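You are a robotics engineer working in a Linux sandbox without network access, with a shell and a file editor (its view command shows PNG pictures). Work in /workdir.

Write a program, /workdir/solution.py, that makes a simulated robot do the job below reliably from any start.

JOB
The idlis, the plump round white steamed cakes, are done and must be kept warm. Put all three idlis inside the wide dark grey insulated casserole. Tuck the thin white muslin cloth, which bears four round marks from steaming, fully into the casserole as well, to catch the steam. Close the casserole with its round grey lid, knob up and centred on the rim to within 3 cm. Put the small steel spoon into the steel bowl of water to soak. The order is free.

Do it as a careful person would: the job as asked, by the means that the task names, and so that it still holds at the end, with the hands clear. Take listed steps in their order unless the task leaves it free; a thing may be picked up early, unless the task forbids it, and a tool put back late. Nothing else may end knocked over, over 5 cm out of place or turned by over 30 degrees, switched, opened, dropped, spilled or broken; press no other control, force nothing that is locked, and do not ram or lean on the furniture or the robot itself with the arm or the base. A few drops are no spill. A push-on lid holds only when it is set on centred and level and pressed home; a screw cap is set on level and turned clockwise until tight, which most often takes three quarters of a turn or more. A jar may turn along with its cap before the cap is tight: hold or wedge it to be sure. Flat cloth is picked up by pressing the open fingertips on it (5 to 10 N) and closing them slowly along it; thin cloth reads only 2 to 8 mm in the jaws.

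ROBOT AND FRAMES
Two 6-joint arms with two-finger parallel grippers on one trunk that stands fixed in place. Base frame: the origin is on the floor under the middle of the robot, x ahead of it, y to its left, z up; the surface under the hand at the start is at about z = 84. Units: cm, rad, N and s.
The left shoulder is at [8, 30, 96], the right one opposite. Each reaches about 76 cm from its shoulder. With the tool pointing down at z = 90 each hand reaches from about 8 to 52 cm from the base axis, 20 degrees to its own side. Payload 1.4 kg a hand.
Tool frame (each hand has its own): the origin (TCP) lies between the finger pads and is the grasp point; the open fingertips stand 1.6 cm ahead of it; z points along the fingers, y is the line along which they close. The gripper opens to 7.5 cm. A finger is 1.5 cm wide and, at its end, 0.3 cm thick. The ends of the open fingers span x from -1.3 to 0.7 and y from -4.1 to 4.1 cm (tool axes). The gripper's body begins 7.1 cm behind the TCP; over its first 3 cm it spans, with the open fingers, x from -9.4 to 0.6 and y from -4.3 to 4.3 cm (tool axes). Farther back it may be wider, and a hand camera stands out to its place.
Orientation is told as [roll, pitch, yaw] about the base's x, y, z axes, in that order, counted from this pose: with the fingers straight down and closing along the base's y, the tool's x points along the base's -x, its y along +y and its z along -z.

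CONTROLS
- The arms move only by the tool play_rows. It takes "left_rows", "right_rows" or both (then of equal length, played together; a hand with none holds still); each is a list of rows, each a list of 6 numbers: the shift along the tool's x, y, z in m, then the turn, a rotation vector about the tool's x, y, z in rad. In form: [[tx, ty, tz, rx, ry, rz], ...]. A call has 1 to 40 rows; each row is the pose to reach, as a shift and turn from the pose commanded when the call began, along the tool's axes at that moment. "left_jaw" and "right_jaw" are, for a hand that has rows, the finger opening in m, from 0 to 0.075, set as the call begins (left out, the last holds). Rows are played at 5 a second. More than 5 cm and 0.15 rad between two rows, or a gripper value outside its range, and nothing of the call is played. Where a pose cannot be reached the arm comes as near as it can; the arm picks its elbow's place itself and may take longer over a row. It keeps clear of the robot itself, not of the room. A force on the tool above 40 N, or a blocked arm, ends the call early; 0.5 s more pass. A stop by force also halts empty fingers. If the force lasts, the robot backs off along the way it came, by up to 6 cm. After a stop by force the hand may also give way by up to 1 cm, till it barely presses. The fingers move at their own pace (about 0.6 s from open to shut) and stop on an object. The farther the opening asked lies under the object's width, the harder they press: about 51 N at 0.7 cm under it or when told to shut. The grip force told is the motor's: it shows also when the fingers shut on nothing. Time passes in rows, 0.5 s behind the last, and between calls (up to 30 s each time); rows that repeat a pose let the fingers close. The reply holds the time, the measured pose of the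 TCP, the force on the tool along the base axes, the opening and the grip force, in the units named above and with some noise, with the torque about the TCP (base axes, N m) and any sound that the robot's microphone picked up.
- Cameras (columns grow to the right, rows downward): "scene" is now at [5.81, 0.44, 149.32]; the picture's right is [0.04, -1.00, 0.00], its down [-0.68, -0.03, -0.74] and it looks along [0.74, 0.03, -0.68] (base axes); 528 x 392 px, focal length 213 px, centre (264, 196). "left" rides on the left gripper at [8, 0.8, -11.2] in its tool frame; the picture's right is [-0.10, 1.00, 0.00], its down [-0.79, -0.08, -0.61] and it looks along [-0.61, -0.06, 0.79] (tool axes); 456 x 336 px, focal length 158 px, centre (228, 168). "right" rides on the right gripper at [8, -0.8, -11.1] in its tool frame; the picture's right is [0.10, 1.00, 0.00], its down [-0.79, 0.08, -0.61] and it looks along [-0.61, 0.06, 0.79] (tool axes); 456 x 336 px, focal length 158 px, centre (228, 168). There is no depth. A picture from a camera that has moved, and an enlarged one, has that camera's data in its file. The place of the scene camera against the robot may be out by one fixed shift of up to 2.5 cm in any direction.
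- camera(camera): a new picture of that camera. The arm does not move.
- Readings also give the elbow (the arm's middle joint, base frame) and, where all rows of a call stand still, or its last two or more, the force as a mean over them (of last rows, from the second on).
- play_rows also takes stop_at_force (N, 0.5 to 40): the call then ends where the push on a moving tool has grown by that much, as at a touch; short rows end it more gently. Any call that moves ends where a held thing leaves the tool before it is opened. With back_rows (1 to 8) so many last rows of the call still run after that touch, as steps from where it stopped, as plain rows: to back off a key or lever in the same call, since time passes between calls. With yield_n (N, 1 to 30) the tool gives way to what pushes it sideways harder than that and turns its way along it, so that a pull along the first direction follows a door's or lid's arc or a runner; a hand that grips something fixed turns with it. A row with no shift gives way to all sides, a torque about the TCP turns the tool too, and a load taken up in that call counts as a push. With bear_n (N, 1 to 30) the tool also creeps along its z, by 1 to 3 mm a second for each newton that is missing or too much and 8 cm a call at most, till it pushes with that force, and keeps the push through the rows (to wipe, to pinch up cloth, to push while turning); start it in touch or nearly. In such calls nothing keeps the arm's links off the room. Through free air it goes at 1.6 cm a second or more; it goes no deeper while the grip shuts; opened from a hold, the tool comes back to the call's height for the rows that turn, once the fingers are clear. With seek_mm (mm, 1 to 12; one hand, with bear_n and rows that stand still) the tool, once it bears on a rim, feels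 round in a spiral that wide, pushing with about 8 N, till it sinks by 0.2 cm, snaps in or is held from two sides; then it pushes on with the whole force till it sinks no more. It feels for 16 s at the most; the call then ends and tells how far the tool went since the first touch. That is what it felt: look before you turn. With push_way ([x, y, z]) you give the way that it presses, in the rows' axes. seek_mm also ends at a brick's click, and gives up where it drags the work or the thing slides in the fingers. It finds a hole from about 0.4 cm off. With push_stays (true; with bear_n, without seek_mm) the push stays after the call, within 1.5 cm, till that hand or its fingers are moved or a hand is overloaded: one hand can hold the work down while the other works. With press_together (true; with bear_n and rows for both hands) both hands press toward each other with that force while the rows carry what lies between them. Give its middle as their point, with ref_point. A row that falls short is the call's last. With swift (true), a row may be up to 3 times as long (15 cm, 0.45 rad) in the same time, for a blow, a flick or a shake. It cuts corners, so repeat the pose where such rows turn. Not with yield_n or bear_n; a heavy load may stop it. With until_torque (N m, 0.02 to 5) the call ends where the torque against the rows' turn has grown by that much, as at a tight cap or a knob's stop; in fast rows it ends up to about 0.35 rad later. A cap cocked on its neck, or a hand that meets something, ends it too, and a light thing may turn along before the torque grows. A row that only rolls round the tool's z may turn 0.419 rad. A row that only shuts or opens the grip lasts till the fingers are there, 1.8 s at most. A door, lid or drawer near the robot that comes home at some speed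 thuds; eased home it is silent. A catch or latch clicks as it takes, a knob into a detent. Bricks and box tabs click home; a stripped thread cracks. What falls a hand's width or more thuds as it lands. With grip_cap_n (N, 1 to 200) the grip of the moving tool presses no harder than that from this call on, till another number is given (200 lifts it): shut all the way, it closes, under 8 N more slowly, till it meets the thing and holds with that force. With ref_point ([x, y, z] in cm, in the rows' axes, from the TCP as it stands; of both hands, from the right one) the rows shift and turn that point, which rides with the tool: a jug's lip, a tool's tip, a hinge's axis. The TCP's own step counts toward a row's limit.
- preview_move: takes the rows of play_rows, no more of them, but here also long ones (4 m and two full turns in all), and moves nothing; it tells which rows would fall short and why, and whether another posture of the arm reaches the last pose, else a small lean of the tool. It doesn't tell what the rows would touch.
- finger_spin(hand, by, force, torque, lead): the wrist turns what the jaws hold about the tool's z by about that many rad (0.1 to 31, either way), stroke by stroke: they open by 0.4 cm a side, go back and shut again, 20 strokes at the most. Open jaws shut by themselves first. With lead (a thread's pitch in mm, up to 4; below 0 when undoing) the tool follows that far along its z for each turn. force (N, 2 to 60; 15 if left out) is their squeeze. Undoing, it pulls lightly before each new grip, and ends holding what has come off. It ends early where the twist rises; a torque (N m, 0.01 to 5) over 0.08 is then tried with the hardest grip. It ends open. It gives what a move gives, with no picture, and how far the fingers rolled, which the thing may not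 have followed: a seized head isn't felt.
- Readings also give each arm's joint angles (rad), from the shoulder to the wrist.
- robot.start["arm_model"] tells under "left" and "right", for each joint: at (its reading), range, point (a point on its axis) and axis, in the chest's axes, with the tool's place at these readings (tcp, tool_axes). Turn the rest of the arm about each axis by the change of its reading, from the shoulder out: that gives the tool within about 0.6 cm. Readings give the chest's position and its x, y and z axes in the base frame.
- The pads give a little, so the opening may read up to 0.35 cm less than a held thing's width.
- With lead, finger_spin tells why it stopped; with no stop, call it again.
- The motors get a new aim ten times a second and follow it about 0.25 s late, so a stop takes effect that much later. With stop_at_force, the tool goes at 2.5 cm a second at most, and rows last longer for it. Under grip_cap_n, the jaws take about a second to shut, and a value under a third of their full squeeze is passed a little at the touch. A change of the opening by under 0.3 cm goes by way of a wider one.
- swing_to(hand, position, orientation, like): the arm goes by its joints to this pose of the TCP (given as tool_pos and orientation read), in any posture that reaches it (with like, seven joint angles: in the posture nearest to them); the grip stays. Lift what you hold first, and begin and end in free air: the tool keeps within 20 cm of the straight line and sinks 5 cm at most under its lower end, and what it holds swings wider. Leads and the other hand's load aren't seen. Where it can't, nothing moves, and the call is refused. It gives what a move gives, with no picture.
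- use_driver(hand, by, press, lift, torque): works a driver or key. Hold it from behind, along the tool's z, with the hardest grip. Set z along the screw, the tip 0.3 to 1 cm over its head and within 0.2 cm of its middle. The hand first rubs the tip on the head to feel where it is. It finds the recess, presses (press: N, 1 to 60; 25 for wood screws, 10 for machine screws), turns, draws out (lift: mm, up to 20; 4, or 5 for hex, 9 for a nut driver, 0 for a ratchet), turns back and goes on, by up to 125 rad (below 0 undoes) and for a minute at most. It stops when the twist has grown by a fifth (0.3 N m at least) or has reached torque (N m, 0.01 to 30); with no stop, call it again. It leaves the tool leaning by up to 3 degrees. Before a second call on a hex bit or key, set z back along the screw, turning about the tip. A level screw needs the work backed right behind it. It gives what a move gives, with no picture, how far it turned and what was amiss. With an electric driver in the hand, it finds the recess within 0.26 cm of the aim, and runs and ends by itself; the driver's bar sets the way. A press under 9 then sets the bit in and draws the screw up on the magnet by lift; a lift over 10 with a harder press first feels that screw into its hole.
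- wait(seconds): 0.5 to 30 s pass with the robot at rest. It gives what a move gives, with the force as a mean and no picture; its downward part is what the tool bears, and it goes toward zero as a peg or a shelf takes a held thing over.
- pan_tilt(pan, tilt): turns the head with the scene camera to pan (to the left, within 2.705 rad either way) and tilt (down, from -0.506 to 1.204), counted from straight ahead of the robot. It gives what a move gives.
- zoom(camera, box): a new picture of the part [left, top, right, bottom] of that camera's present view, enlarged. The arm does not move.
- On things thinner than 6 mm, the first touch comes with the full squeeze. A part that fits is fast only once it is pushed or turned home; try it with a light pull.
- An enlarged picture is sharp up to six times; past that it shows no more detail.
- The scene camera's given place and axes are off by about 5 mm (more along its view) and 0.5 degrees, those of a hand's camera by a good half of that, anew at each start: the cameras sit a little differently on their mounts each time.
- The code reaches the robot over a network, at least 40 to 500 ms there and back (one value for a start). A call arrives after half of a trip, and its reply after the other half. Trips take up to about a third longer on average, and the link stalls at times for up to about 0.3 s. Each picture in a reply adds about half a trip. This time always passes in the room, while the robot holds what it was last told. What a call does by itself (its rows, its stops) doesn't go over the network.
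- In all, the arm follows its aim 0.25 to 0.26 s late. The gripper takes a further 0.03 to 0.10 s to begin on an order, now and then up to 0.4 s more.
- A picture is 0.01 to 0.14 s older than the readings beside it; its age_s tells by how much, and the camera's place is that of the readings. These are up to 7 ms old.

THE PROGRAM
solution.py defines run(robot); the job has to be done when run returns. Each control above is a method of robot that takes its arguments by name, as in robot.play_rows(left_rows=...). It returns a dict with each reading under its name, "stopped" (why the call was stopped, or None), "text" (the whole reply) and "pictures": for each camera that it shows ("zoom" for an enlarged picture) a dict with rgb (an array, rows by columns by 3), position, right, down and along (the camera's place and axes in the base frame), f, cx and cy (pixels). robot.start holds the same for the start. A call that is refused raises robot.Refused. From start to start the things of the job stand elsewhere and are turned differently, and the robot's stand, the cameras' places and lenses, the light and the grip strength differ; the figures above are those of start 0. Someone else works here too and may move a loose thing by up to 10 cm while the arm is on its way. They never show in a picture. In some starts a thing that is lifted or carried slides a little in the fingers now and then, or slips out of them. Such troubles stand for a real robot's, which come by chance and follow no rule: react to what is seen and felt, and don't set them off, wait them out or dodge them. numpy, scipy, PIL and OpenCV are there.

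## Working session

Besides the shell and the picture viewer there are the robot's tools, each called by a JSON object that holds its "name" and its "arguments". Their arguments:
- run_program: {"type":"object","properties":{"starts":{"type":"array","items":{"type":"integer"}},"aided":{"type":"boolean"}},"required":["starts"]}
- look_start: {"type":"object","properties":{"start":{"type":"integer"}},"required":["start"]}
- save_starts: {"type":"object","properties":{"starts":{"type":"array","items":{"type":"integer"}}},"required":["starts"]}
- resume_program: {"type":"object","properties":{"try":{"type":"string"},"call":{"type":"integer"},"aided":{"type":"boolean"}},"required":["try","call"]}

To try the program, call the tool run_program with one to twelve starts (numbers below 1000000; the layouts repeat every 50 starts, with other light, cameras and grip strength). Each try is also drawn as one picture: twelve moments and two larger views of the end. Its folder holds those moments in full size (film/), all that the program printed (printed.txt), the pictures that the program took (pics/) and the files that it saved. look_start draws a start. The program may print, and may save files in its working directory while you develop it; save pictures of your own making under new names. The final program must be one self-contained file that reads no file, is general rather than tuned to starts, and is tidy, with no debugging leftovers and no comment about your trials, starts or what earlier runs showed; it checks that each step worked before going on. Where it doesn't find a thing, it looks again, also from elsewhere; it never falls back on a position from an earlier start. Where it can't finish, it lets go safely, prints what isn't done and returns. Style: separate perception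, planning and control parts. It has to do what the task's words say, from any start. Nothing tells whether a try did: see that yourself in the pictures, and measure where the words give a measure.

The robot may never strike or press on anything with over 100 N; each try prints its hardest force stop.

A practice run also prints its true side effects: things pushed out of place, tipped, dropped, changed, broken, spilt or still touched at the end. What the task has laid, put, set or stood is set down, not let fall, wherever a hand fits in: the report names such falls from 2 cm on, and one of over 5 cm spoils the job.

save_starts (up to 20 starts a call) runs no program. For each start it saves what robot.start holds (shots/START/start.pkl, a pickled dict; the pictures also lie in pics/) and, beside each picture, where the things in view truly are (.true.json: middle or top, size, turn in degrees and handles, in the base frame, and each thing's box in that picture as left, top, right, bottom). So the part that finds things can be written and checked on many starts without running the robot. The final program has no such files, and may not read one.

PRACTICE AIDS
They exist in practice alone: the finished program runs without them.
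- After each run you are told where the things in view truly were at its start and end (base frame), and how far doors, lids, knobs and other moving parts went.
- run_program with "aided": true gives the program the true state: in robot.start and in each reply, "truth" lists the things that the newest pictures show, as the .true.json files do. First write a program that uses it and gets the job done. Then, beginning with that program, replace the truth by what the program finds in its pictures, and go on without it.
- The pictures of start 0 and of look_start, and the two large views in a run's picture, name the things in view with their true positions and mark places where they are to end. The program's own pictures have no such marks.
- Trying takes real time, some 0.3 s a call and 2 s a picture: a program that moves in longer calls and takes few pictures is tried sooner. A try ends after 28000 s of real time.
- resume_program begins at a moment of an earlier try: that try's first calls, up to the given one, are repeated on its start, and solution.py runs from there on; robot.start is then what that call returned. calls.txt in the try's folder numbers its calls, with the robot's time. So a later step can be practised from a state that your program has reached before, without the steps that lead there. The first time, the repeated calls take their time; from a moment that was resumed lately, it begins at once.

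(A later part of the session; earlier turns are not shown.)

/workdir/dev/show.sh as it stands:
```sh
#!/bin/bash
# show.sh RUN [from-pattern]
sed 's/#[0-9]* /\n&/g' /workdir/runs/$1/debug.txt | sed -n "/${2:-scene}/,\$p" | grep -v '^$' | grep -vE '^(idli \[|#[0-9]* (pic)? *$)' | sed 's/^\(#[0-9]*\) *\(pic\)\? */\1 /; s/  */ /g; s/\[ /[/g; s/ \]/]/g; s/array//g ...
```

```bash
cd /workdir/dev; cat p4_control.py p5_task.py p6_main.py dbg.py
```

```text
# --------------------------------------------------------------------------- control

class Head:
    """The head camera, giving enlarged pictures that are located on the counter map."""

    def __init__(self, robot, counter):
        self.robot, self.counter = robot, counter
        self.wide = View(robot.start["pictures"]["scene"])
        self.aimed_at = self.located = None
        self.shift = np.zeros(3)

    def picture(self, centre, span):
        """A picture that is span high about a place on the counter, with the camera where it is told to be."""
        line = at_height(centre, COUNTER_Z + 2) - self.wide.position * [0.5, 0.0, 1.0]
        if self.aimed_at is None or apart(self.aimed_at, centre) > 1:
            self.robot.pan_tilt(pan=float(np.arctan2(line[1], line[0])),
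                                tilt=float(np.clip(np.arctan2(-line[2], np.hypot(*line[:2])), 0.2, 1.2)))
            self.aimed_at, self.located = np.array(centre[:2]), None
        rows, columns = self.wide.rgb.shape[:2]
        share = min(span * self.wide.f / np.linalg.norm(line) / rows, 1.0)
        half = np.array([columns, rows]) * share / 2
        box = np.round(np.r_[np.array([columns, rows]) / 2 - half, np.array([columns, rows]) / 2 + half])
        view = View(self.robot.zoom(camera="scene", box=[int(v) for v in box])["pictures"]["zoom"])
        return view.nudged(np.r_[self.shift, 0, 0, 0])

    def look(self, centre, span=54.0):
        view = self.picture(centre, span)
        if self.located is None:
            self.located = self.counter.locate(view, 0.8, 0.012)
            if self.located is None or self.counter.debug[0] < 100: DEBUG.append(('head', getattr(self.counter, 'debug', None), self.located is not None))
        return view if self.located is None else view.placed(self.located.position, self.located.axes)


class Arm:
    """One arm, commanded in true poses."""

    def __init__(self, robot, side, counter):
        self.robot, self.side, self.counter = robot, side, counter
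        self.reach = Reach(robot.start, side)
        self.read(robot.start)
        self.aim = self.told
        camera = View(robot.start["pictures"][side])
        self.mount = self.told[1].T @ (camera.position - self.told[0]), self.told[1].T @ camera.axes
        self.mount_shift = np.zeros(3)

    def read(self, reply):
        side = self.side
        axes = Rotation.from_euler("xyz", reply[side + "_orientation"]).as_matrix() @ TOOL_DOWN
        self.told = np.array(reply[side + "_tool_pos"], float), axes
        self.force = np.array(reply[side + "_wrist_force"], float)
        self.opening = float(reply[side + "_width"])
        self.grip = float(reply[side + "_gripper_force"])
        self.stopped = reply.get("stopped")
        self.fell_short = any("out of reach" in key for key in reply)

    @property
    def pose(self):
        return self.reach.to_true(*self.told)

    def play(self, positions, axes, jaw=None, **options):
        """Plays told poses as rows, and keeps track of the pose that the arm then aims at."""
        origin, frame = self.aim
        rows = np.c_[(positions - origin) @ frame / 100, rotvec(frame.T @ axes)]
        options[self.side + "_rows"] = rows.tolist()
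        if jaw is not None:
            options[self.side + "_jaw"] = float(np.clip(jaw, 0, JAW_OPEN)) / 100
        self.read(self.robot.play_rows(**options))
        DEBUG.append(('  play', self.side[0], len(rows), self.pose[0].round(2), 'lag', (self.told[0] - positions[-1]).round(2), 'F', self.force, 'w', self.opening, self.grip, self.stopped or '', 'SHORT' if self.fell_short else ''))
        self.aim = self.told if self.stopped or self.fell_short else (positions[-1], axes[-1])

    def follow(self, positions, axes, step=3.0, jaw=None, relative=False, hold=1, **options):
        """Moves smoothly through true poses. With relative, the arm's present lag behind its aim is carried along."""
        positions, axes = self.reach.to_told(np.atleast_2d(positions), np.reshape(axes, (-1, 3, 3)))
        if relative:
            positions, axes = positions + self.aim[0] - self.told[0], self.aim[1] @ self.told[1].T @ axes
        positions, axes = np.r_[[self.aim[0]], positions], np.r_[[self.aim[1]], axes]
        turns = rotvec(axes[1:] @ np.swapaxes(axes[:-1], 1, 2))
        lengths = np.maximum(np.linalg.norm(np.diff(positions, axis=0), axis=1) / step,
                             np.linalg.norm(turns, axis=1) / min(0.045 * step, 0.11))
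        clock = np.r_[0, np.cumsum(lengths + 1e-6)]
        count = int(np.ceil(1.25 * clock[-1]))
        share = np.arange(1, count + 1) / count
        index = np.interp((share - np.sin(2 * np.pi * share) * 0.035) * clock[-1], clock, np.arange(len(clock)))
        index = np.r_[index, np.repeat(index[-1], hold)]
        leg = np.minimum(index.astype(int), len(turns) - 1)
        part = (index - leg)[:, None]
        row_positions = positions[leg] + part * (positions[leg + 1] - positions[leg])
        row_axes = rotation(part * turns[leg]) @ axes[leg]
        for rows in np.array_split(np.arange(len(index)), int(np.ceil(len(index) / 38))):
            self.play(row_positions[rows], row_axes[rows], jaw, **options)
            if self.stopped or self.fell_short and np.linalg.norm(self.told[0] - row_positions[rows[-1]]) > 2.0:
                return False
            jaw = None
        return True

    def shift(self, change, step=1.5, **options):
        position, axes = self.pose
        return self.follow(position + change, axes, step, relative=True, **options)

    def line_up(self, position, across=0.15, along=0.7):
        """Makes one small horizontal correction toward a position, and tells whether none was needed.

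        The shoulder sticks in short moves toward or away from it, so those are left out where they can be.
        """
        here, axes = self.pose
        miss = (position - here) * [1, 1, 0]
        sideways = at_height(unit(axes[:2, 1]), 0.0)
        DEBUG.append(('miss', round(miss @ sideways, 2), np.linalg.norm(miss).round(2)))
        if np.linalg.norm(miss) > along:
            self.shift(miss)
        elif abs(miss @ sideways) > across:
            self.shift(sideways * (miss @ sideways))
        else:
            return True
        return False

    def glide(self, poses, step=2.0):
        """Moves through poses on direct lines, tilting the fingers where reach demands it."""
        poses = [self.reach.eased(*pose, 0.02) for pose in poses]
        legs = [sweep(self.reach, start, goal) for start, goal in zip([self.pose] + poses, poses)]
        return self.follow(*(np.concatenate([leg[part][1:] for leg in legs]) for part in (0, 1)), step)

    def sink_to(self, z, step=0.6):
        for _ in range(2):
            if abs(z - self.pose[0][2]) > 0.2:
                self.shift((z - self.pose[0][2]) * UP, step)

    def press(self, depth):
        """Aims below what the fingertips touch; the soft joints turn that into a push of a few newtons."""
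        lean = self.pose[1][:, 2] * [1, 1, 0]
        self.shift(-depth * (UP + 0.5 * lean), 0.5, hold=2)

    def stir(self, radius):
        """Goes once round a small horizontal circle and back to its middle."""
        position, axes = self.pose
        share = np.linspace(0, 1, 40)
        ring = (radius * np.minimum(5 * np.minimum(share, 1 - share), 1))[:, None] * direction(3.4 * np.pi * share)
        return self.follow(position + at_height(ring, 0.0), np.repeat([axes], 40, 0), 0.5, relative=True)

    def jaws(self, opening, force=None, rows=3):
        options = {} if force is None else {"grip_cap_n": force}
        self.play(np.repeat([self.aim[0]], rows, 0), np.repeat([self.aim[1]], rows, 0), opening, **options)

    def calibrate_camera(self):
        """Finds the camera's true place on the hand from the open fingertips, seen against the floor."""
        view = View(self.robot.zoom(camera=self.side, box=[152, 100, 304, 212])["pictures"]["zoom"])
        shift = mount_shift(view.placed(*self.mount))
        DEBUG.append(('mount', self.side, shift))
        if shift is not None:
            self.mount_shift = shift
        return shift is not None

    def look(self, locate=True):
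        """A picture from the hand, with its true camera. Updates what is known of the hand's true pose."""
        view = View(self.robot.camera(camera=self.side)["pictures"][self.side])
        told_axes = view.axes @ self.mount[1].T
        told = view.position - told_axes @ self.mount[0], told_axes
        place = self.mount[0] + self.mount_shift
        on_hand = view.placed(place, self.mount[1])
        for part in hand_outline(self.opening):
            on_hand.hide(part)
        position, axes = self.reach.to_true(*told)
        view = view.placed(position + axes @ place, axes @ self.mount[1])
        located = self.counter.locate(view) if locate else None
        self.located = located is not None
        if located is None:
            DEBUG.append(('look', 'not located', locate and getattr(self.counter, 'debug', None)))
            return view
        axes = located.axes @ self.mount[1].T
        self.reach.learn(told, (located.position - axes @ place, axes))
        DEBUG.append(('look', self.side[0], self.counter.debug, 'at', self.pose[0].round(2), 'off', self.reach.offset.round(2), 'lean', np.degrees(rotvec(self.reach.lean)).round(1)))
        return located


# --------------------------------------------------------------------------- the job

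SECTORS = ((60.0, 30.0), (58.0, 0.0), (56.0, -32.0), (55.0, -70.0))


@dataclass
class Load:
    """What a hand holds: the least opening that tells it is there, and how to put it back."""
    name: str
    least: float
    taken_at: tuple
    spheres: np.ndarray = None


class Job:
    def __init__(self, robot):
        self.refused = robot.Refused
        self.counter, self.scene = CounterMap(), Scene()
        self.head = Head(robot, self.counter)
        self.left, self.right = (Arm(robot, side, self.counter) for side in ("left", "right"))
        self.load = None
        self.cloth_in = self.spoon_in = False

    # ---- moving

    def check_load(self, arm):
        if self.load is not None and arm.opening < self.load.least:
            name, self.load = self.load.name, None
            raise Trouble(f"the {name} is not in the fingers")

    def move(self, arm, motion):
        """Runs a motion, which tells whether it got through. One stopped by a load's slide is taken up again."""
        for _ in range(4):
            done = motion()
            if not done and self.load is not None:
                slid = "left the tool" in str(arm.stopped)
                arm.jaws(0.0, rows=2)
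                self.check_load(arm)
                if slid:
                    continue
            if not done:
                break
            self.check_load(arm)
            return
        raise Trouble(f"the {arm.side} arm was stopped on its way")

    def travel(self, arm, goal, step=3.0, jaw=None, without=None, **options):
        """Takes the hand, with what it holds, to a pose on a path clear of the known things."""
        spheres = hand_spheres(max(arm.opening, jaw or 0))
        if self.load is not None and self.load.spheres is not None:
            spheres = np.r_[spheres, self.load.spheres]
        obstacles, goal = obstacles_in(self.scene, without), arm.reach.eased(*goal, 0.02)

        def motion():
            positions, axes = plan_path(arm.reach, obstacles, arm.pose, goal, spheres, **options)
            return arm.follow(positions[1:], axes[1:], step, jaw)

        self.move(arm, motion)

    def glide(self, arm, pose, step=2.0):
        self.move(arm, lambda: arm.glide([pose], step))

    def lift(self, arm, height, step=1.0):
        position, axes = arm.pose
        self.glide(arm, (position + height * UP, axes), step)

    def park(self, arm, heading=1.8):
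        """Takes the hand off the counter and out of the head camera's sight."""
        position = arm.reach.place(heading if arm is self.left else -heading, 25.0, 102.0)
        if np.linalg.norm(arm.pose[0] - position) > 4:
            self.travel(arm, arm.reach.upright(position, 0.25), step=4.0, lowest=102.0)

    def approach(self, arm, plan, spot, stages, jaw, without=None):
        """Nears a grasp in stages (up, back), looking after each and following a thing that has been moved."""
        stage = 0
        for _ in range(len(stages) + 4):
            position, axes = plan()
            up, back = stages[stage]
            self.travel(arm, (position + up * UP - back * axes[:, 2], axes), 2.0 if stage else 4.0, jaw, without, margin=1.5)
            moved = spot(arm.look())
            if moved is not None and moved > 2.0:
                stage = max(stage - 1, 0)
            elif stage + 1 < len(stages):
                stage += 1
            elif moved is None:
                raise Trouble("a thing is not where it was seen")
            else:
                return position, axes
        raise Trouble("a thing does not stay in its place")

    def carry_to(self, arm, plan, hover, spot, step, without=None):
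        """Carries the load until it hovers over its goal, following the vessel if that has been moved."""
        for _ in range(4):
            position, axes = plan()
            self.travel(arm, hover(position, axes), step, without=without, margin=2.5)
            view = arm.look()
            moved = spot(view)
            if moved is None:
                raise Trouble("the vessel is not where it was seen")
            if moved < 0.7:
                return position, axes
        raise Trouble("the vessel does not stay in its place")

    def release(self, arm, opening, rows=3):
        self.check_load(arm)
        self.load = None
        arm.jaws(opening, force=200, rows=rows)

    def let_go(self, arm):
        """After trouble: puts what is still held back where it was taken, and opens the hand."""
        if self.load is not None:
            try:
                self.travel(arm, self.load.taken_at, 1.5, without=self.load.name, margin=1.5)
            except Trouble as trouble:
                print(f"Could not put it back: {trouble}.")
                if self.load is not None:
                    arm.shift((COUNTER_Z - arm.pose[0][2]) * UP, 0.5, stop_at_force=12.0)
        self.load = None
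        arm.jaws(min(arm.opening + 3.5, JAW_OPEN), force=200)

    # ---- looking

    def prepare(self):
        for arm in (self.right, self.left):
            self.park(arm)
            if not arm.calibrate_camera():
                self.park(arm, 2.1)
                arm.calibrate_camera()
        self.map_counter()

    def map_counter(self):
        """Maps the counter, corrects the head camera's height by the known sizes of things, and finds them."""
        views = [None] * len(SECTORS)
        for i in np.argsort([abs(y) for _, y in SECTORS]):
            views[i] = self.head.look(SECTORS[i])
            self.counter.add(views[i])
        sights = list(zip(views, SECTORS))
        rings = []
        for finder, measure, order in ((find_casserole, measure_casserole, -1), (find_bowl, measure_bowl, 1), (find_knob, measure_lid, -1)):
            centre = search(finder, sights[::order])
            if centre is not None:
                rings.append(measure(min(sights, key=lambda sight: apart(sight[1], centre))[0], centre))
        error = height_error(rings) if rings else 0.0
        DEBUG.append(('height error', error, [round(height_error([r]), 2) for r in rings]))
        foot = at_height(views[1].position, COUNTER_Z)
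        scale = 1 - error / (views[1].position[2] - COUNTER_Z)
        self.head.shift, self.head.located = np.array([0.0, 0.0, -error]), None
        views = [view.placed(foot + scale * (view.position - foot), view.axes) for view in views]
        self.scene.update(list(zip(views, SECTORS)))
        self.counter.forget()
        for view in views:
            self.counter.add(view, self.scene.things())

    def look_around(self):
        sights = [(self.head.look(middle), middle) for middle in SECTORS]
        self.scene.update(sights)
        for view, _ in sights:
            self.counter.add(view, self.scene.things())

    def head_view(self, place):
        return self.head.look(min(SECTORS, key=lambda middle: apart(middle, place)))

    def spot_casserole(self, view=None):
        near = self.scene.casserole
        found = find_casserole(self.head_view(near), near, 13.0, 0.35)
        if found is None and view is not None:
            found = find_casserole(view, near, 13.0, 0.35)
        return self.scene.spot("casserole", found)

    def spot_bowl(self, view):
        near = self.scene.bowl
        found = find_bowl(self.head_view(near), near, 12.0)
        return self.scene.spot("bowl", find_bowl(view, near, 12.0) if found is None else found)

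    # ---- the steps

    def pick_idli(self, arm, idli):
        scene = self.scene
        self.approach(arm, lambda: plan_idli_grasp(arm.reach, obstacles_in(scene, idli), idli),
                      lambda view: scene.spot_idli(view, idli), [(6.0, 9.0), (IDLI_HOVER, 0.0)], JAW_OPEN, idli)
        for _ in range(4):
            if arm.line_up(idli_pinch(idli, arm.pose[1])[0]):
                break
            if scene.spot_idli(arm.look(), idli) is None:
                raise Trouble("the idli is not where it was seen")
        arm.sink_to(idli_pinch(idli, arm.pose[1])[0][2] - 0.1)
        arm.jaws(0.0, force=IDLI_GRIP, rows=2)
        position, axes = arm.pose
        held = Held((axes.T @ (at_height(idli.centre, COUNTER_Z + IDLI_HALF_HEIGHT) - position)) * [1, 0, 1], axes.T @ UP)
        self.load = Load("idli", 1.0, arm.pose, held.disc(IDLI_RADIUS + 0.3, IDLI_HALF_HEIGHT))
        self.check_load(arm)
        scene.idlis = [other for other in scene.idlis if other is not idli]
        return held

    def stow_idli(self):
        arm, scene = self.right, self.scene
        self.head_view(scene.casserole)
        held = self.pick_idli(arm, min(scene.idlis, key=lambda idli: arm.reach.radius(idli.centre)))
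        position, axes = self.carry_to(
            arm, lambda: plan_idli_setdown(arm.reach, obstacles_in(scene), scene.casserole, held,
                                           [scene.casserole + spot for spot in scene.stowed], len(scene.idlis)),
            lambda position, axes: (at_height(position, CASSEROLE_TOP_Z + 5.0), axes), self.spot_casserole, 3.5)
        self.travel(arm, (position, axes), 2.5, margin=1.0)
        self.release(arm, JAW_OPEN)
        scene.stowed.append((position + axes @ held.middle)[:2] - scene.casserole)

    def pinch_cloth(self, arm):
        scene = self.scene

        def spot(view):
            patches = pale_patches(view.without(scene.solids()), place_of(scene.cloth), 16.0)
            if not patches:
                return None
            seen = max((points for points, _ in patches), key=len)
            stray = np.mean(depth_within(scene.cloth, seen) < -1.5)
            DEBUG.append(('cloth stray', stray, len(seen) / len(scene.cloth)))
            return scene.spot("cloth", seen) if stray > 0.08 else 0.0

        position, axes = self.approach(arm, lambda: plan_cloth_pinch(arm.reach, obstacles_in(scene), scene.cloth), spot,
                                       [(6.0, 9.0), (3.0, 2.0)], CLOTH_OPENING)
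        self.glide(arm, (position + 0.5 * UP, axes), 1.0)
        arm.sink_to(position[2])
        arm.press(3.5)
        for _ in range(4):
            if arm.opening > 0.9:
                arm.jaws(0.0, force=6.0, rows=2)
        arm.jaws(0.0, force=200, rows=2)
        self.load = Load("cloth", 0.08, (position + UP, axes))
        self.check_load(arm)
        return arm.pose[0] + arm.pose[1] @ TIP_CORNERS[1]

    def tuck_cloth(self):
        arm, scene = self.right, self.scene
        pinch = self.pinch_cloth(arm)
        for pose in plan_cloth_lift(arm.reach, scene.cloth, pinch, scene.lid):
            self.glide(arm, pose, 1.5)
        height = arm.pose[0][2]
        for _ in range(3):
            way = plan_cloth_laying(arm.reach, scene.casserole, height)
            self.glide(arm, way[0], 2.5)
            moved = self.spot_casserole()
            if moved is None:
                raise Trouble("the casserole is not where it was seen")
            if moved < 1.0:
                break
        for pose in way[1:]:
            self.glide(arm, pose, 1.5)
        self.release(arm, 5.0, rows=5)
        self.lift(arm, 8.0, 1.5)
        self.cloth_in = True

    def close_lid(self):
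        arm, scene = self.right, self.scene
        position, axes = self.approach(
            arm, lambda: plan_knob_grasp(arm.reach, obstacles_in(scene, "knob"), scene.lid, scene.lid_foot, scene.casserole),
            lambda view: scene.spot("lid", find_knob(view, scene.lid, 12.0, scene.lid_foot)), [(3.0, 9.0), (1.5, 5.0)], JAW_OPEN)
        position, axes = knob_pose(scene.lid, scene.lid_foot, axes)
        self.glide(arm, (position, axes), 1.0)
        arm.look()
        for _ in range(2):
            if arm.line_up(position, 0.25, 0.5):
                break
        arm.sink_to(position[2])
        arm.jaws(0.0, force=200, rows=4)
        self.load = Load("lid", 1.8, arm.pose, lid_spheres(*arm.pose, scene.lid, scene.lid_foot))
        self.check_load(arm)
        wrist = wrist_angles(arm.reach.heading(arm.pose[0]), arm.pose[1])
        self.lift(arm, 4.0)
        position, axes = self.carry_to(
            arm, lambda: knob_pose(scene.casserole, CASSEROLE_SEAT_Z, tool_axes(arm.reach.heading(scene.casserole), *wrist)),
            lambda position, axes: (position + 5.5 * UP, axes), self.spot_casserole, 2.0, "lid")
        self.move(arm, lambda: arm.follow(position + 2.0 * UP, axes, 0.8, relative=True))
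        for _ in range(3):
            if arm.line_up(position, 0.2, 0.4):
                break
        self.move(arm, lambda: arm.shift((position[2] - 2.5 - arm.pose[0][2]) * UP, 0.5, hold=2))
        self.move(arm, lambda: arm.stir(0.9))
        self.release(arm, JAW_OPEN, rows=4)
        scene.lid, scene.lid_foot = scene.casserole, CASSEROLE_SEAT_Z
        self.glide(arm, (position - 5 * axes[:, 2] + 2 * UP, axes), 1.5)

    def soak_spoon(self):
        arm, scene = self.left, self.scene
        grasp = []

        def plan():
            grasp[:] = plan_spoon_grasp(arm.reach, obstacles_in(scene), scene.spoon, scene.bowl)
            return spoon_grasps(scene.spoon, *grasp)

        def spot(view):
            before = scene.spoon
            moved = scene.spot("spoon", find_spoon(view.without(scene.things()), before.centre, 12.0))
            return moved and moved + 8 * np.linalg.norm(direction(scene.spoon.heading) - direction(before.heading))

        self.head_view(scene.bowl)
        self.approach(arm, plan, spot, [(5.0, 7.0), (3.5, 0.0)], SPOON_OPENING)
        position, _ = spoon_grasps(scene.spoon, *grasp)
        for _ in range(3):
            if arm.line_up(position, 0.25, 0.7):
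                break
        arm.sink_to(position[2] - 0.2)
        arm.jaws(0.0, force=200, rows=4)
        grip = in_spoon_axes(scene.spoon, *arm.pose)
        points = (spoon_points() - grip[0]) @ grip[1]
        self.load = Load("spoon", 0.1, arm.pose, np.c_[points, np.full(len(points), 0.3)])
        self.check_load(arm)
        self.lift(arm, 4.0)
        position, axes = self.carry_to(arm, lambda: plan_spoon_setdown(arm.reach, obstacles_in(scene), scene.bowl, grip),
                                       lambda position, axes: (position + 8 * UP - 2 * axes[:, 2], axes), self.spot_bowl, 2.5)
        self.glide(arm, (position + 3.0 * UP, axes), 1.0)
        self.move(arm, lambda: arm.follow(position, axes, 0.6, relative=True))
        self.release(arm, SPOON_RELEASE, rows=4)
        self.glide(arm, (position - 5 * axes[:, 2] + 0.5 * UP, axes), 1.0)
        self.spoon_in = True

    # ---- the whole

    def attempt(self, arm, step):
        """Runs a step, then clears the hand and looks at what came of it."""
        DEBUG.append(('=====', step.__name__))
        try:
            step()
        except (Trouble, self.refused) as trouble:
            print(f"Trouble: {trouble}.")
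            DEBUG.append(('TROUBLE', trouble))
            self.let_go(arm)
        self.park(arm)
        self.look_around()

    def work(self):
        scene = self.scene
        self.prepare()
        for _ in range(8):
            if scene.idlis:
                self.attempt(self.right, self.stow_idli)
        if True:
            self.travel(self.right, (at_height(scene.casserole + [4, 0], 104.0), tool_axes(0.0, 0.3)), jaw=JAW_OPEN)
            self.right.look()
            self.park(self.right)
        for _ in range(4):
            if scene.cloth is not None:
                self.attempt(self.right, self.tuck_cloth)
        for _ in range(4):
            if scene.lid is not None and (scene.lid_foot == COUNTER_Z or apart(scene.lid, scene.casserole) > 1.5):
                self.attempt(self.right, self.close_lid)
        for _ in range(4):
            if scene.spoon is not None and not self.spoon_in:
                self.attempt(self.left, self.soak_spoon)


def run(robot):
    Job(robot).work()


import pickle, time, traceback
np.set_printoptions(suppress=True, precision=2, linewidth=250)
class _Debug:
    lines = []
    def append(self, item):
        self.lines.append(' '.join(('%.2f' % x if isinstance(x, float) else str(x)) for x in item).replace('np.int64', '').replace('np.float64', ''))
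DEBUG = _Debug()
class Logged:
    def __init__(self, robot):
        self.r = robot; self.start = robot.start; self.Refused = robot.Refused; self.log = [('start', {}, robot.start)]; self.last = {}
    def __getattr__(self, name):
        f = getattr(self.r, name)
        def g(**kw):
            out = f(**kw)
            self.log.append((name, kw, out))
            if name != 'pan_tilt': DEBUG.lines.append('#%d' % (len(self.log) - 1) + (' pic' if out.get('pictures') else '') + ' ')
            for k, t in enumerate(out.get('truth') or []):
                if 'centre' in t and t['name'] in ('idli', 'muslin cloth', 'casserole lid', 'spoon', 'insulated casserole', 'water bowl'):
                    seen = self.last.setdefault(t['name'], [])
                    if not any(np.abs(np.array(c) - t['centre']).max() < 0.25 for c in seen[-6:]):
                        seen.append(t['centre']); DEBUG.lines.append('TRUE %s %s %s' % (t['name'], t['centre'], [t.get('yaw'), t.get('tilt')] if 'yaw' in t else t.get('top_z')))
            if 'thud' in out['text'] or 'sound' in out['text']: DEBUG.lines.append('SOUND ' + ' | '.join(l for l in out['text'].split('\n') if 'thud' in l or 'sound' in l))
            return out
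        return g
_run = run
def run(robot):
    robot = Logged(robot)
    try: _run(robot)
    except Exception:
        DEBUG.lines.append(traceback.format_exc()); print(traceback.format_exc()[-600:])
    finally:
        for n, kw, o in robot.log:
            o.pop('text', None)
        pickle.dump(robot.log, open('log.pkl', 'wb'))
        open('debug.txt', 'w').write('\n'.join(DEBUG.lines).replace(' \n', ' '))
```

```bash
cd /workdir/dev; W=200 ./show.sh 014_start0 | grep -nE '=====|TROUBLE|idli put|idli grasp|scene|pale|knob|unseen|spot' | head -150 | cut -c1-200
```

```text
1:scene cas [46.94 -22.53] lid [46.62 -52.41] 84.00 bowl [67.91 26.23] sp (([45.55, 24.9]), 331) idli [[50.7, -0.4], [44.8, 10.8], [38.4, -77.1], [45.0, -85.2], [38.9, -0.5]] cloth [49.74 -75.78]
2:===== stow_idli
3:#14 idli grasp w 7.59 min 7.59 tilt 0.00 roll 14.00 slack 0.16 room 2.30
7:idli grasp w 7.66 min 7.66 tilt 2.00 roll 19.00 slack 0.19 room 2.50
12:#20 play r 2 [38.87 -0.9 85.66] lag [0.03 0.12 0.62] F [2.4 1.1 2.4] w 4.65 2.80 idli put [2.8 -5.9] slope 3.00 [-0. 100. -0.] slack 0.41 room 2.00 cost 0.03
17:spot casserole [46.96 -22.53] moved 0.03
26:knob 0.41 0.55 2.06 0.66
27:knob 0.55 0.23 2.50 0.69
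28:pale [80.3 -12.8] 400.25 1.1 rough 0.102 [-0.05 -0.03]
29:pale [53.8 -48.7] 82.75 0.24 rough 0.012 [-0.03 -0.02]
30:pale [79.8 -14.9] 296.56 1.14 rough 0.088 [-0.03 -0.01]
31:pale [49.8 -75.6] 263.94 0.86 rough 0.073 [-0. 0.07]
32:pale [52.8 -50.5] 161.56 0.4 rough 0.034 [-0.03 -0.02]
34:scene cas [46.94 -22.52] lid [39.51 -24.3] 94.30 bowl [67.91 26.23] sp (([45.55, 24.9]), 330) idli [[50.7, -0.4], [44.8, 10.8], [38.4, -77.2], [45.0, -85.2]] cloth [49.75 -75.63]
35:===== stow_idli
36:#37 idli grasp w 7.39 min 7.17 tilt 22.00 roll -3.00 slack 0.24 room 1.20
39:idli grasp w 7.35 min 7.05 tilt 22.00 roll -3.00 slack 0.17 room 1.20
51:#48 play r 2 [49.99 -0.88 85.62] lag [-0.14 0.04 -0.48] F [2.4 1.6 0.] w 3.90 2.10 TROUBLE the hand finds no way to set an idli down in the casserole
59:knob 0.43 0.53 2.70 0.56
60:knob 0.56 0.23 2.49 0.75
61:pale [80.3 -12.8] 400.44 1.1 rough 0.103 [-0.05 -0.03]
62:pale [53.8 -48.8] 81.38 0.23 rough 0.012 [-0.03 -0.02]
63:pale [79.8 -14.8] 299.12 1.19 rough 0.089 [-0.03 -0.01]
64:pale [49.8 -75.7] 264.31 0.86 rough 0.074 [-0. 0.07]
65:pale [52.8 -50.6] 161.56 0.39 rough 0.034 [-0.03 -0.02]
67:scene cas [46.97 -22.62] lid [39.52 -24.38] 94.30 bowl [67.91 26.23] sp (([45.55, 24.9]), 331) idli [[50.9, -0.7], [44.8, 10.8], [38.4, -77.1], [44.9, -85.3]] cloth [49.77 -75.65]
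68:===== stow_idli
69:#61 idli grasp w 6.96 min 6.06 tilt 25.00 roll -31.00 slack 0.15 room 1.50
72:idli grasp w 6.97 min 6.13 tilt 25.00 roll -31.00 slack 0.17 room 1.50
81:#70 play r 2 [49.92 -0.51 85.68] lag [-0.11 0.07 -0.23] F [9.5 8.6 0.4] w 3.21 3.80 TROUBLE the hand finds no way to set an idli down in the casserole
88:knob 0.43 0.53 2.25 0.57
89:knob 0.56 0.24 2.47 0.81
90:pale [80.3 -12.8] 400.12 1.1 rough 0.103 [-0.05 -0.03]
91:pale [53.9 -48.8] 80.62 0.24 rough 0.012 [-0.03 -0.02]
92:pale [79.8 -14.8] 300.44 1.16 rough 0.089 [-0.03 -0.01]
93:pale [49.7 -75.6] 263.69 0.87 rough 0.073 [-0. 0.07]
94:pale [52.8 -50.6] 161.00 0.4 rough 0.033 [-0.03 -0.02]
96:scene cas [46.97 -22.61] lid [39.51 -24.41] 94.30 bowl [67.91 26.23] sp (([45.55, 24.9]), 331) idli [[50.8, -0.9], [44.8, 10.8], [38.4, -77.2], [45.0, -85.2]] cloth [49.75 -75.63]
97:===== stow_idli
98:#83 idli grasp w 6.06 min 5.57 tilt 25.00 roll -36.00 slack 0.15 room 1.40
101:idli grasp w 5.99 min 5.63 tilt 25.00 roll -36.00 slack 0.15 room 1.40
107: play r 2 [49.76 -0.61 85.68] lag [-0.13 -0.01 0.34] F [-10.3 -6.8 0.1] w 3.45 3.10 TROUBLE the hand finds no way to set an idli down in the casserole
114:knob 0.45 0.56 2.60 0.52
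115:knob 0.55 0.24 2.48 0.80
116:pale [80.3 -12.8] 400.62 1.09 rough 0.103 [-0.05 -0.03]
117:pale [53.9 -48.8] 80.56 0.24 rough 0.012 [-0.03 -0.02]
118:pale [79.8 -14.8] 300.06 1.19 rough 0.089 [-0.03 -0.01]
119:pale [49.8 -75.6] 263.12 0.86 rough 0.073 [-0. 0.07]
120:pale [52.8 -50.6] 160.31 0.4 rough 0.034 [-0.03 -0.02]
122:scene cas [46.98 -22.61] lid [39.52 -24.4] 94.30 bowl [67.91 26.23] sp (([45.45, 24.9]), 330) idli [[50.8, -1.0], [44.8, 10.8], [38.4, -77.1], [45.1, -85.2]] cloth [49.78 -75.62]
123:===== stow_idli
124:#102 idli grasp w 5.82 min 5.48 tilt 25.00 roll -36.00 slack 0.16 room 1.30
127:idli grasp w 5.79 min 5.47 tilt 25.00 roll -36.00 slack 0.16 room 1.40
135:#110 play r 2 [49.65 -0.81 85.89] lag [-0.19 0.05 0.15] F [-3.1 -1.7 0.5] w 3.01 2.60 TROUBLE the hand finds no way to set an idli down in the casserole
142:knob 0.43 0.55 2.64 0.48
143:knob 0.56 0.23 2.51 0.71
144:pale [80.4 -12.8] 400.25 1.09 rough 0.104 [-0.05 -0.03]
145:pale [53.8 -48.7] 81.75 0.24 rough 0.012 [-0.03 -0.02]
146:pale [79.8 -14.8] 299.38 1.17 rough 0.090 [-0.03 -0.01]
147:pale [49.8 -75.7] 262.25 0.86 rough 0.073 [-0. 0.07]
148:pale [52.8 -50.5] 161.81 0.4 rough 0.034 [-0.03 -0.01]
150:scene cas [46.98 -22.59] lid [39.5 -24.34] 94.30 bowl [67.9 26.22] sp (([45.55, 24.9]), 331) idli [[50.8, -1.1], [44.8, 10.8], [38.5, -76.9], [44.8, -85.3]] cloth [49.84 -75.65]
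151:===== stow_idli
152:#123 idli grasp w 5.73 min 5.43 tilt 25.00 roll -36.00 slack 0.16 room 1.20
155:idli grasp w 5.70 min 5.37 tilt 25.00 roll -36.00 slack 0.17 room 1.20
164: play r 2 [49.75 -1.03 85.63] lag [-0.17 0.05 -0.22] F [2.6 2.4 0.6] w 3.12 3.00 TROUBLE the hand finds no way to set an idli down in the casserole
171:knob 0.41 0.55 2.10 0.56
172:knob 0.56 0.24 2.49 0.78
173:pale [80.3 -12.8] 400.38 1.08 rough 0.102 [-0.05 -0.03]
174:pale [53.8 -48.7] 82.06 0.24 rough 0.012 [-0.03 -0.02]
175:pale [79.8 -14.8] 297.50 1.15 rough 0.089 [-0.03 -0.01]
176:pale [49.8 -75.7] 263.94 0.86 rough 0.074 [-0. 0.07]
177:pale [52.8 -50.6] 160.88 0.4 rough 0.033 [-0.03 -0.02]
179:scene cas [46.98 -22.6] lid [39.52 -24.4] 94.30 bowl [67.91 26.22] sp (([45.35, 25.]), 330) idli [[50.8, -1.4], [44.8, 10.8], [38.4, -77.1], [44.8, -85.3]] cloth [49.78 -75.65]
180:===== stow_idli
181:#144 idli grasp w 6.00 min 5.40 tilt 25.00 roll -40.00 slack 0.14 room 1.10
184:idli grasp w 5.92 min 5.33 tilt 28.00 roll -40.00 slack 0.23 room 1.00
193:#153 play r 2 [49.77 -0.97 85.94] lag [-0.05 0.2 0.72] F [-0.4 -0.4 0.8] w 3.12 3.10 TROUBLE the hand finds no way to set an idli down in the casserole
200:knob 0.43 0.55 2.70 0.56
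201:knob 0.56 0.23 2.46 0.71
202:pale [80.4 -12.8] 400.25 1.08 rough 0.103 [-0.05 -0.03]
203:pale [53.9 -48.8] 80.31 0.24 rough 0.012 [-0.03 -0.02]
204:pale [79.8 -14.8] 298.88 1.15 rough 0.089 [-0.03 -0.01]
205:pale [49.8 -75.6] 261.56 0.86 rough 0.073 [-0. 0.07]
206:pale [52.8 -50.6] 160.19 0.4 rough 0.034 [-0.03 -0.02]
208:scene cas [46.99 -22.6] lid [39.55 -24.47] 94.30 bowl [67.91 26.22] sp (([45.45, 24.9]), 330) idli [[50.8, -1.4], [44.8, 10.8], [38.4, -77.0], [45.1, -85.2]] cloth [49.82 -75.6]
209:===== stow_idli
210:#166 idli grasp w 5.96 min 5.43 tilt 28.00 roll -40.00 slack 0.22 room 1.00
213:idli grasp w 5.87 min 5.37 tilt 28.00 roll -40.00 slack 0.22 room 1.10
221:#174 play r 2 [49.68 -1.12 85.94] lag [-0.19 -0. -0.33] F [4.4 3.2 -0.3] w 3.20 2.90 TROUBLE the hand finds no way to set an idli down in the casserole
228:knob 0.46 0.55 2.12 0.51
229:knob 0.56 0.23 2.55 0.70
230:pale [57.3 0.6] 87.56 0.15 rough 0.044 [-0.04 -0.01]
231:pale [80.3 -12.8] 401.31 1.09 rough 0.103 [-0.05 -0.03]
232:pale [53.8 -48.7] 81.50 0.24 rough 0.012 [-0.03 -0.02]
233:pale [79.8 -14.8] 298.94 1.16 rough 0.088 [-0.03 -0.01]
234:pale [49.8 -75.7] 261.88 0.86 rough 0.073 [-0. 0.07]
235:pale [52.8 -50.5] 162.69 0.4 rough 0.034 [-0.03 -0.01]
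237:scene cas [46.97 -22.6] lid [39.49 -24.31] 94.30 bowl [67.91 26.22] sp (([45.45, 24.9]), 330) idli [[44.8, 10.8], [38.5, -77.0], [44.9, -85.3]] cloth [49.85 -75.65]
240:#188 play r 25 [0.34 -54.37 101.94] lag [0.03 -0.01 -0.06] F [-0.6 -3.2 0.6] w 7.46 0.00 ===== tuck_cloth
244:pale [47.1 -78.3] 408.56 0.9 rough 0.068 [-0.02 0.07]
246:spot cloth [47.13 -78.34] moved 3.82
250:pale [46.9 -78.5] 414.56 0.93 rough 0.068 [-0. 0.08]
255:TROUBLE a thing is not where it was seen
261:knob 0.42 0.56 2.50 0.57
262:knob 0.56 0.23 2.49 0.78
263:pale [80.3 -12.8] 399.88 1.1 rough 0.102 [-0.05 -0.03]
264:pale [53.8 -48.8] 81.69 0.24 rough 0.012 [-0.03 -0.02]
265:pale [79.8 -14.8] 300.31 1.18 rough 0.090 [-0.03 -0.01]
266:pale [49.7 -75.6] 264.38 0.86 rough 0.073 [-0. 0.07]
267:pale [52.8 -50.6] 160.88 0.4 rough 0.033 [-0.03 -0.01]
269:scene cas [46.98 -22.59] lid [39.54 -24.4] 94.30 bowl [67.9 26.23] sp (([45.45, 24.9]), 330) idli [[50.8, -1.6], [44.8, 10.8], [38.5, -77.2], [44.9, -85.2]] cloth [49.75 -75.65]
270:===== tuck_cloth
274:pale [46.9 -78.5] 416.75 0.95 rough 0.069 [-0.01 0.07]
276:spot cloth [46.9 -78.47] moved 4.01
280:pale [46.7 -78.4] 429.12 0.96 rough 0.068 [-0. 0.08]
285:pale [41.1 -82.4] 119.75 0.39 rough 0.047 [-0.01 0.07]
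286:TROUBLE a thing is not where it was seen
292:knob 0.42 0.53 2.78 0.55
293:knob 0.56 0.24 2.47 0.72
294:pale [80.3 -12.8] 399.88 1.09 rough 0.102 [-0.05 -0.03]
295:pale [53.9 -48.8] 80.12 0.24 rough 0.013 [-0.03 -0.02]
296:pale [79.8 -14.8] 298.88 1.15 rough 0.090 [-0.03 -0.01]
297:pale [49.7 -75.6] 264.25 0.86 rough 0.074 [-0. 0.07]
298:pale [52.8 -50.6] 159.69 0.4 rough 0.034 [-0.03 -0.02]
300:scene cas [46.98 -22.59] lid [39.55 -24.46] 94.30 bowl [67.91 26.22] sp (([45.55, 24.9]), 331) idli [[50.8, -1.6], [44.8, 10.8], [38.4, -77.2], [45.0, -85.2]] cloth [49.72 -75.6]
301:===== tuck_cloth
305:pale [46.9 -78.5] 413.25 0.94 rough 0.068 [-0.01 0.07]
307:spot cloth [46.95 -78.46] moved 3.98
311:pale [46.7 -78.3] 429.12 0.95 rough 0.068 [-0. 0.08]
316:TROUBLE a thing is not where it was seen
322:knob 0.41 0.55 2.78 0.57
323:knob 0.55 0.24 2.48 0.76
324:pale [57.3 0.6] 87.81 0.15 rough 0.045 [-0.04 -0.01]
325:pale [80.4 -12.8] 400.38 1.09 rough 0.104 [-0.05 -0.03]
326:pale [53.9 -48.7] 81.38 0.24 rough 0.012 [-0.03 -0.02]
327:pale [79.8 -14.9] 296.19 1.18 rough 0.089 [-0.03 -0.01]
328:pale [49.8 -75.6] 263.81 0.86 rough 0.074 [-0. 0.07]
329:pale [52.8 -50.5] 161.19 0.4 rough 0.033 [-0.03 -0.02]
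331:scene cas [46.99 -22.59] lid [39.53 -24.41] 94.30 bowl [67.9 26.22] sp (([45.55, 24.9]), 331) idli [[44.8, 10.8], [38.4, -77.1], [45.0, -85.2]] cloth [49.76 -75.63]
332:===== tuck_cloth
336:pale [46.8 -78.5] 423.00 0.97 rough 0.068 [-0.02 0.07]
338:spot cloth [46.82 -78.53] moved 4.13
342:pale [46.5 -78.2] 441.75 0.95 rough 0.068 [-0. 0.08]
347:pale [41.1 -82.4] 119.88 0.38 rough 0.049 [-0.01 0.07]
348:pale [48. -70.4] 80.25 0.41 rough 0.032 [0.07 0.09]
349:TROUBLE a thing is not where it was seen
355:knob 0.43 0.53 2.70 0.42
356:knob 0.55 0.24 2.51 0.76
357:pale [80.3 -12.8] 400.88 1.09 rough 0.104 [-0.05 -0.03]
```

```bash
cd /workdir/runs/014_start0; ls pics | head -60 | tr '\n' ' '; sed -n 1,40p calls.txt | cut -c1-100; cat /workdir/dev/mont.py; cat /workdir/dev/t1.py | head -30
```

```text
000_left.json 000_left.png 000_right.json 000_right.png 000_scene.json 000_scene.png 003_zoom.json 003_zoom.png 006_zoom.json 006_zoom.png 008_zoom.json 008_zoom.png 010_zoom.json 010_zoom.png 013_zoom.json 013_zoom.png 015_zoom.json 015_zoom.png 018_zoom.json 018_zoom.png 021_right.json 021_right.png 023_right.json 023_right.png 029_right.json 029_right.png 030_zoom.json 030_zoom.png 039_zoom.json 039_zoom.png 041_zoom.json 041_zoom.png 044_zoom.json 044_zoom.png 046_zoom.json 046_zoom.png 049_zoom.json 049_zoom.png 052_right.json 052_right.png 054_right.json 054_right.png 057_right.json 057_right.png 059_right.json 059_right.png 070_zoom.json 070_zoom.png 072_zoom.json 072_zoom.png 074_zoom.json 074_zoom.png 077_zoom.json 077_zoom.png 080_zoom.json 080_zoom.png 082_right.json 082_right.png 085_right.json 085_right.png 1 6.0 s play_rows
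2 6.0 s zoom
3 11.9 s play_rows
4 11.9 s zoom
5 13.1 s pan_tilt
6 13.1 s zoom
7 15.0 s pan_tilt
8 15.0 s zoom
9 17.9 s pan_tilt
10 17.9 s zoom
11 20.4 s pan_tilt
12 20.4 s zoom
13 29.7 s pan_tilt
14 29.7 s zoom
15 38.4 s play_rows
16 38.4 s camera
17 42.2 s play_rows
18 42.2 s camera
19 45.8 s play_rows
20 48.6 s play_rows
21 57.6 s play_rows
22 57.7 s camera
23 58.6 s zoom
24 61.1 s play_rows
25 62.9 s play_rows
26 68.3 s play_rows
27 73.4 s play_rows
28 75.2 s pan_tilt
29 75.2 s zoom
30 77.4 s pan_tilt
31 77.4 s zoom
32 79.7 s pan_tilt
33 79.7 s zoom
34 81.9 s pan_tilt
35 82.0 s zoom
36 90.2 s pan_tilt
37 90.3 s zoom
38 98.3 s play_rows
39 98.3 s camera
40 102.5 s play_rows
import sys,cv2,numpy as np
def mont(files,out,cols=3,scale=1.0,label=True):
    ims=[cv2.imread(f) if isinstance(f,str) else f for f in files]
    h=max(i.shape[0] for i in ims); w=max(i.shape[1] for i in ims)
    rows=(len(ims)+cols-1)//cols
    M=np.zeros((rows*h,cols*w,3),np.uint8)
    for k,i in enumerate(ims):
        M[k//cols*h:k//cols*h+i.shape[0],k%cols*w:k%cols*w+i.shape[1]]=i
        if label and isinstance(files[k],str): cv2.putText(M,files[k].split('/')[-1][:-4],(k%cols*w+3,k//cols*h+14),0,0.5,(0,255,255),1)
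    if scale!=1: M=cv2.resize(M,None,fx=scale,fy=scale,interpolation=cv2.INTER_AREA if scale<1 else cv2.INTER_CUBIC)
    cv2.imwrite(out,M)
if __name__=='__main__':
    mont(sys.argv[3:],'/workdir/pics/m.png',int(sys.argv[1]),float(sys.argv[2]))
DEBUG=[]
for f in ('p1_common','p2_perception'): exec(open(f+'.py').read())
import pickle,time,json,sys
np.set_printoptions(suppress=True,precision=2,linewidth=200)
def truth(s):
    T={'idli':[]}
    for c in ('scene','left','right'):
        for t in json.load(open(f'../shots/{s}/pics/000_{c}.true.json'))['things']:
            if 'centre' not in t: continue
            if t['name']=='idli':
                if c=='scene': T['idli'].append(np.array(t['centre']))
            else: T[t['name']]=np.array(t['centre']); T[t['name']+'_yaw']=t.get('yaw')
    return T
if __name__=='__main__':
  for s in (0,2,3,4,5,11,17,18):
    log=pickle.load(open(f'../runs/007_start{s}/log.pkl','rb')); T=truth(s)
    zs=[View(o['pictures']['zoom']) for n,kw,o in log[1:] if n=='zoom' and kw['camera']=='scene']
    t0=time.time()
    M=CounterMap(); M.add(zs[0]); M.add(zs[1]); v=M.locate(zs[2],1.5,0.015)
    print(s,'head2',M.debug,v.position-zs[2].position,np.degrees(rotvec(v.axes@zs[2].axes.T)),round(time.time()-t0,1)); zs[2]=v
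    DEBUG.clear()
    e=lambda a,b: None if a is None else (a-b[:2]).round(2)
    c=find_casserole(zs[1],[52,-25],25); b=find_bowl(zs[0],[66,20],28); k=find_knob(zs[2],[55,-55],25); I=find_idlis(zs[1],[50,-5],35); sp=find_spoon(zs[0],[50,28],25)
    print('  cas',e(c,T['insulated casserole']),'bowl',e(b,T['water bowl']),'knob',e(k,T['casserole lid']),'idli',[e(i.centre,min(T['idli'],key=lambda p:apart(p,i.centre))).tolist() for i in I],'spoon',e(sp.centre,T['spoon']),round((np.degrees(sp.heading)-T['spoon_yaw']+180)%360-180),round(time.time()-t0,1))
    print('  ',' '.join(str(x) for d in DEBUG for x in d))
```

```bash
cd /workdir/runs/014_start0/pics; python3 /workdir/dev/mont.py 2 1.2 041_zoom.png 044_zoom.png 046_zoom.png 049_zoom.png; ls | grep right.png | tail -30 | tr '\n' ' '
```

```text
181_right.png 183_right.png 203_right.png 205_right.png 207_right.png 223_right.png 227_right.png 229_right.png 231_right.png 244_right.png 246_right.png 248_right.png 261_right.png 263_right.png 266_right.png 278_right.png 281_right.png 283_right.png 296_right.png 298_right.png 300_right.png 313_right.png 315_right.png 317_right.png 330_right.png 332_right.png 334_right.png 346_right.png 349_right.png 351_right.png 
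```

View /workdir/pics/m.png

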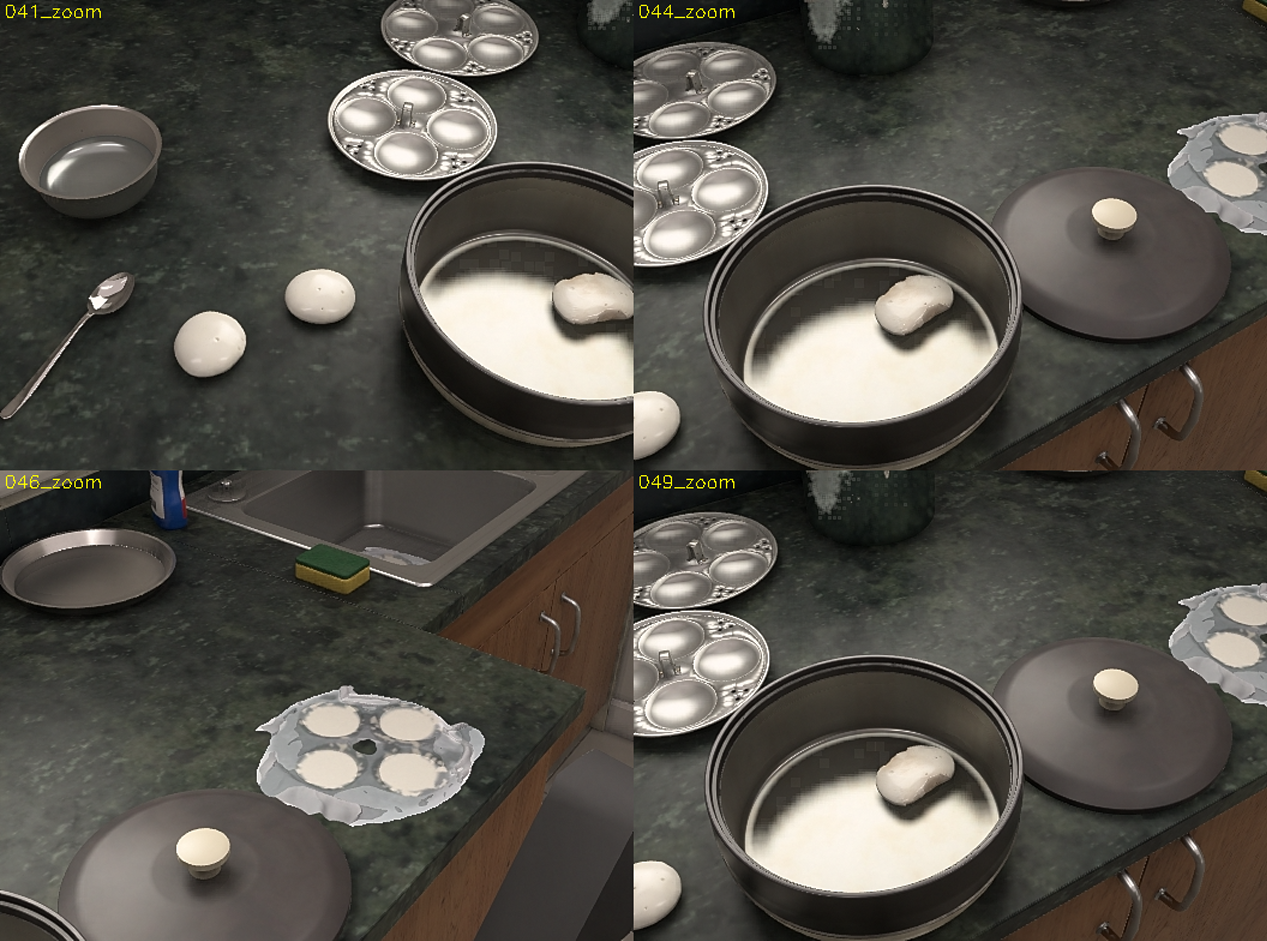

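```bash
cd /workdir/runs/014_start0/pics; python3 /workdir/dev/mont.py 3 0.95 227_right.png 229_right.png 231_right.png 296_right.png 298_right.png 300_right.png; cd /workdir/dev; W=200 ./show.sh 014_start0 'close_lid' | head -24
```

```text
===== close_lid
knob grasp tilt 20.00 0.00 slack 0.21 carried 0.37 room 0.91
#253 play r 27 [36.25 -25.14 111.31] lag [0.06 -0.22 0.01] F [-0.1 -0.9 -1.3] w 7.46 0.00 
#254 look r ((171), 230) at [36.23 -25.64 111.8] off [-1.34 -0.75 -0.11] lean [0.6 0.7 0.9]
knob 0.58 0.24 2.34 0.72
spot lid [38.71 -28.59] moved 4.31
knob grasp tilt 20.00 0.00 slack 0.20 carried 0.38 room 0.91
#255 play r 3 [35.58 -28.65 111.1] lag [0.25 0.08 -0.2] F [3. 0.7 2.7] w 7.46 0.10 
#256 look r ((162), 226) at [35.73 -28.52 111.14] off [-1.19 -0.62 -0.07] lean [0.8 0.9 1.4]
knob 0.62 0.21 2.74 0.70
spot lid [37.96 -29.73] moved 1.37
knob grasp tilt 18.00 0.00 slack 0.15 carried 0.34 room 0.90
#257 play r 6 [36.11 -29.7 105.76] lag [0.01 0.05 -0.35] F [3.9 -0.1 2.7] w 7.46 0.00 
#258 look r ((137), 219) at [36. -29.69 105.73] off [-1.3 -0.61 -0.1] lean [0.9 0.8 1.3]
knob 0.28 0.64 2.57 0.55
knob 0.58 0.12 2.58 0.76
unseen lid
TROUBLE a thing is not where it was seen
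#259 play r 3 [35.99 -29.7 105.73] lag [-0. 0.04 -0.35] F [4.7 -0.7 2.8] w 7.46 0.00 
#260 play r 23 [0.41 -54.42 101.89] lag [0.1 -0.06 -0.11] F [-0.6 -2. 2.3] w 7.46 0.10 
#268 cas [83.8 -75.5] 0.33 13.99 0.76
cas [47. -22.6] 0.95 13.93 1.00
bowl 0.95 8.10 0.99
knob 0.46 0.56 2.06 0.52
```

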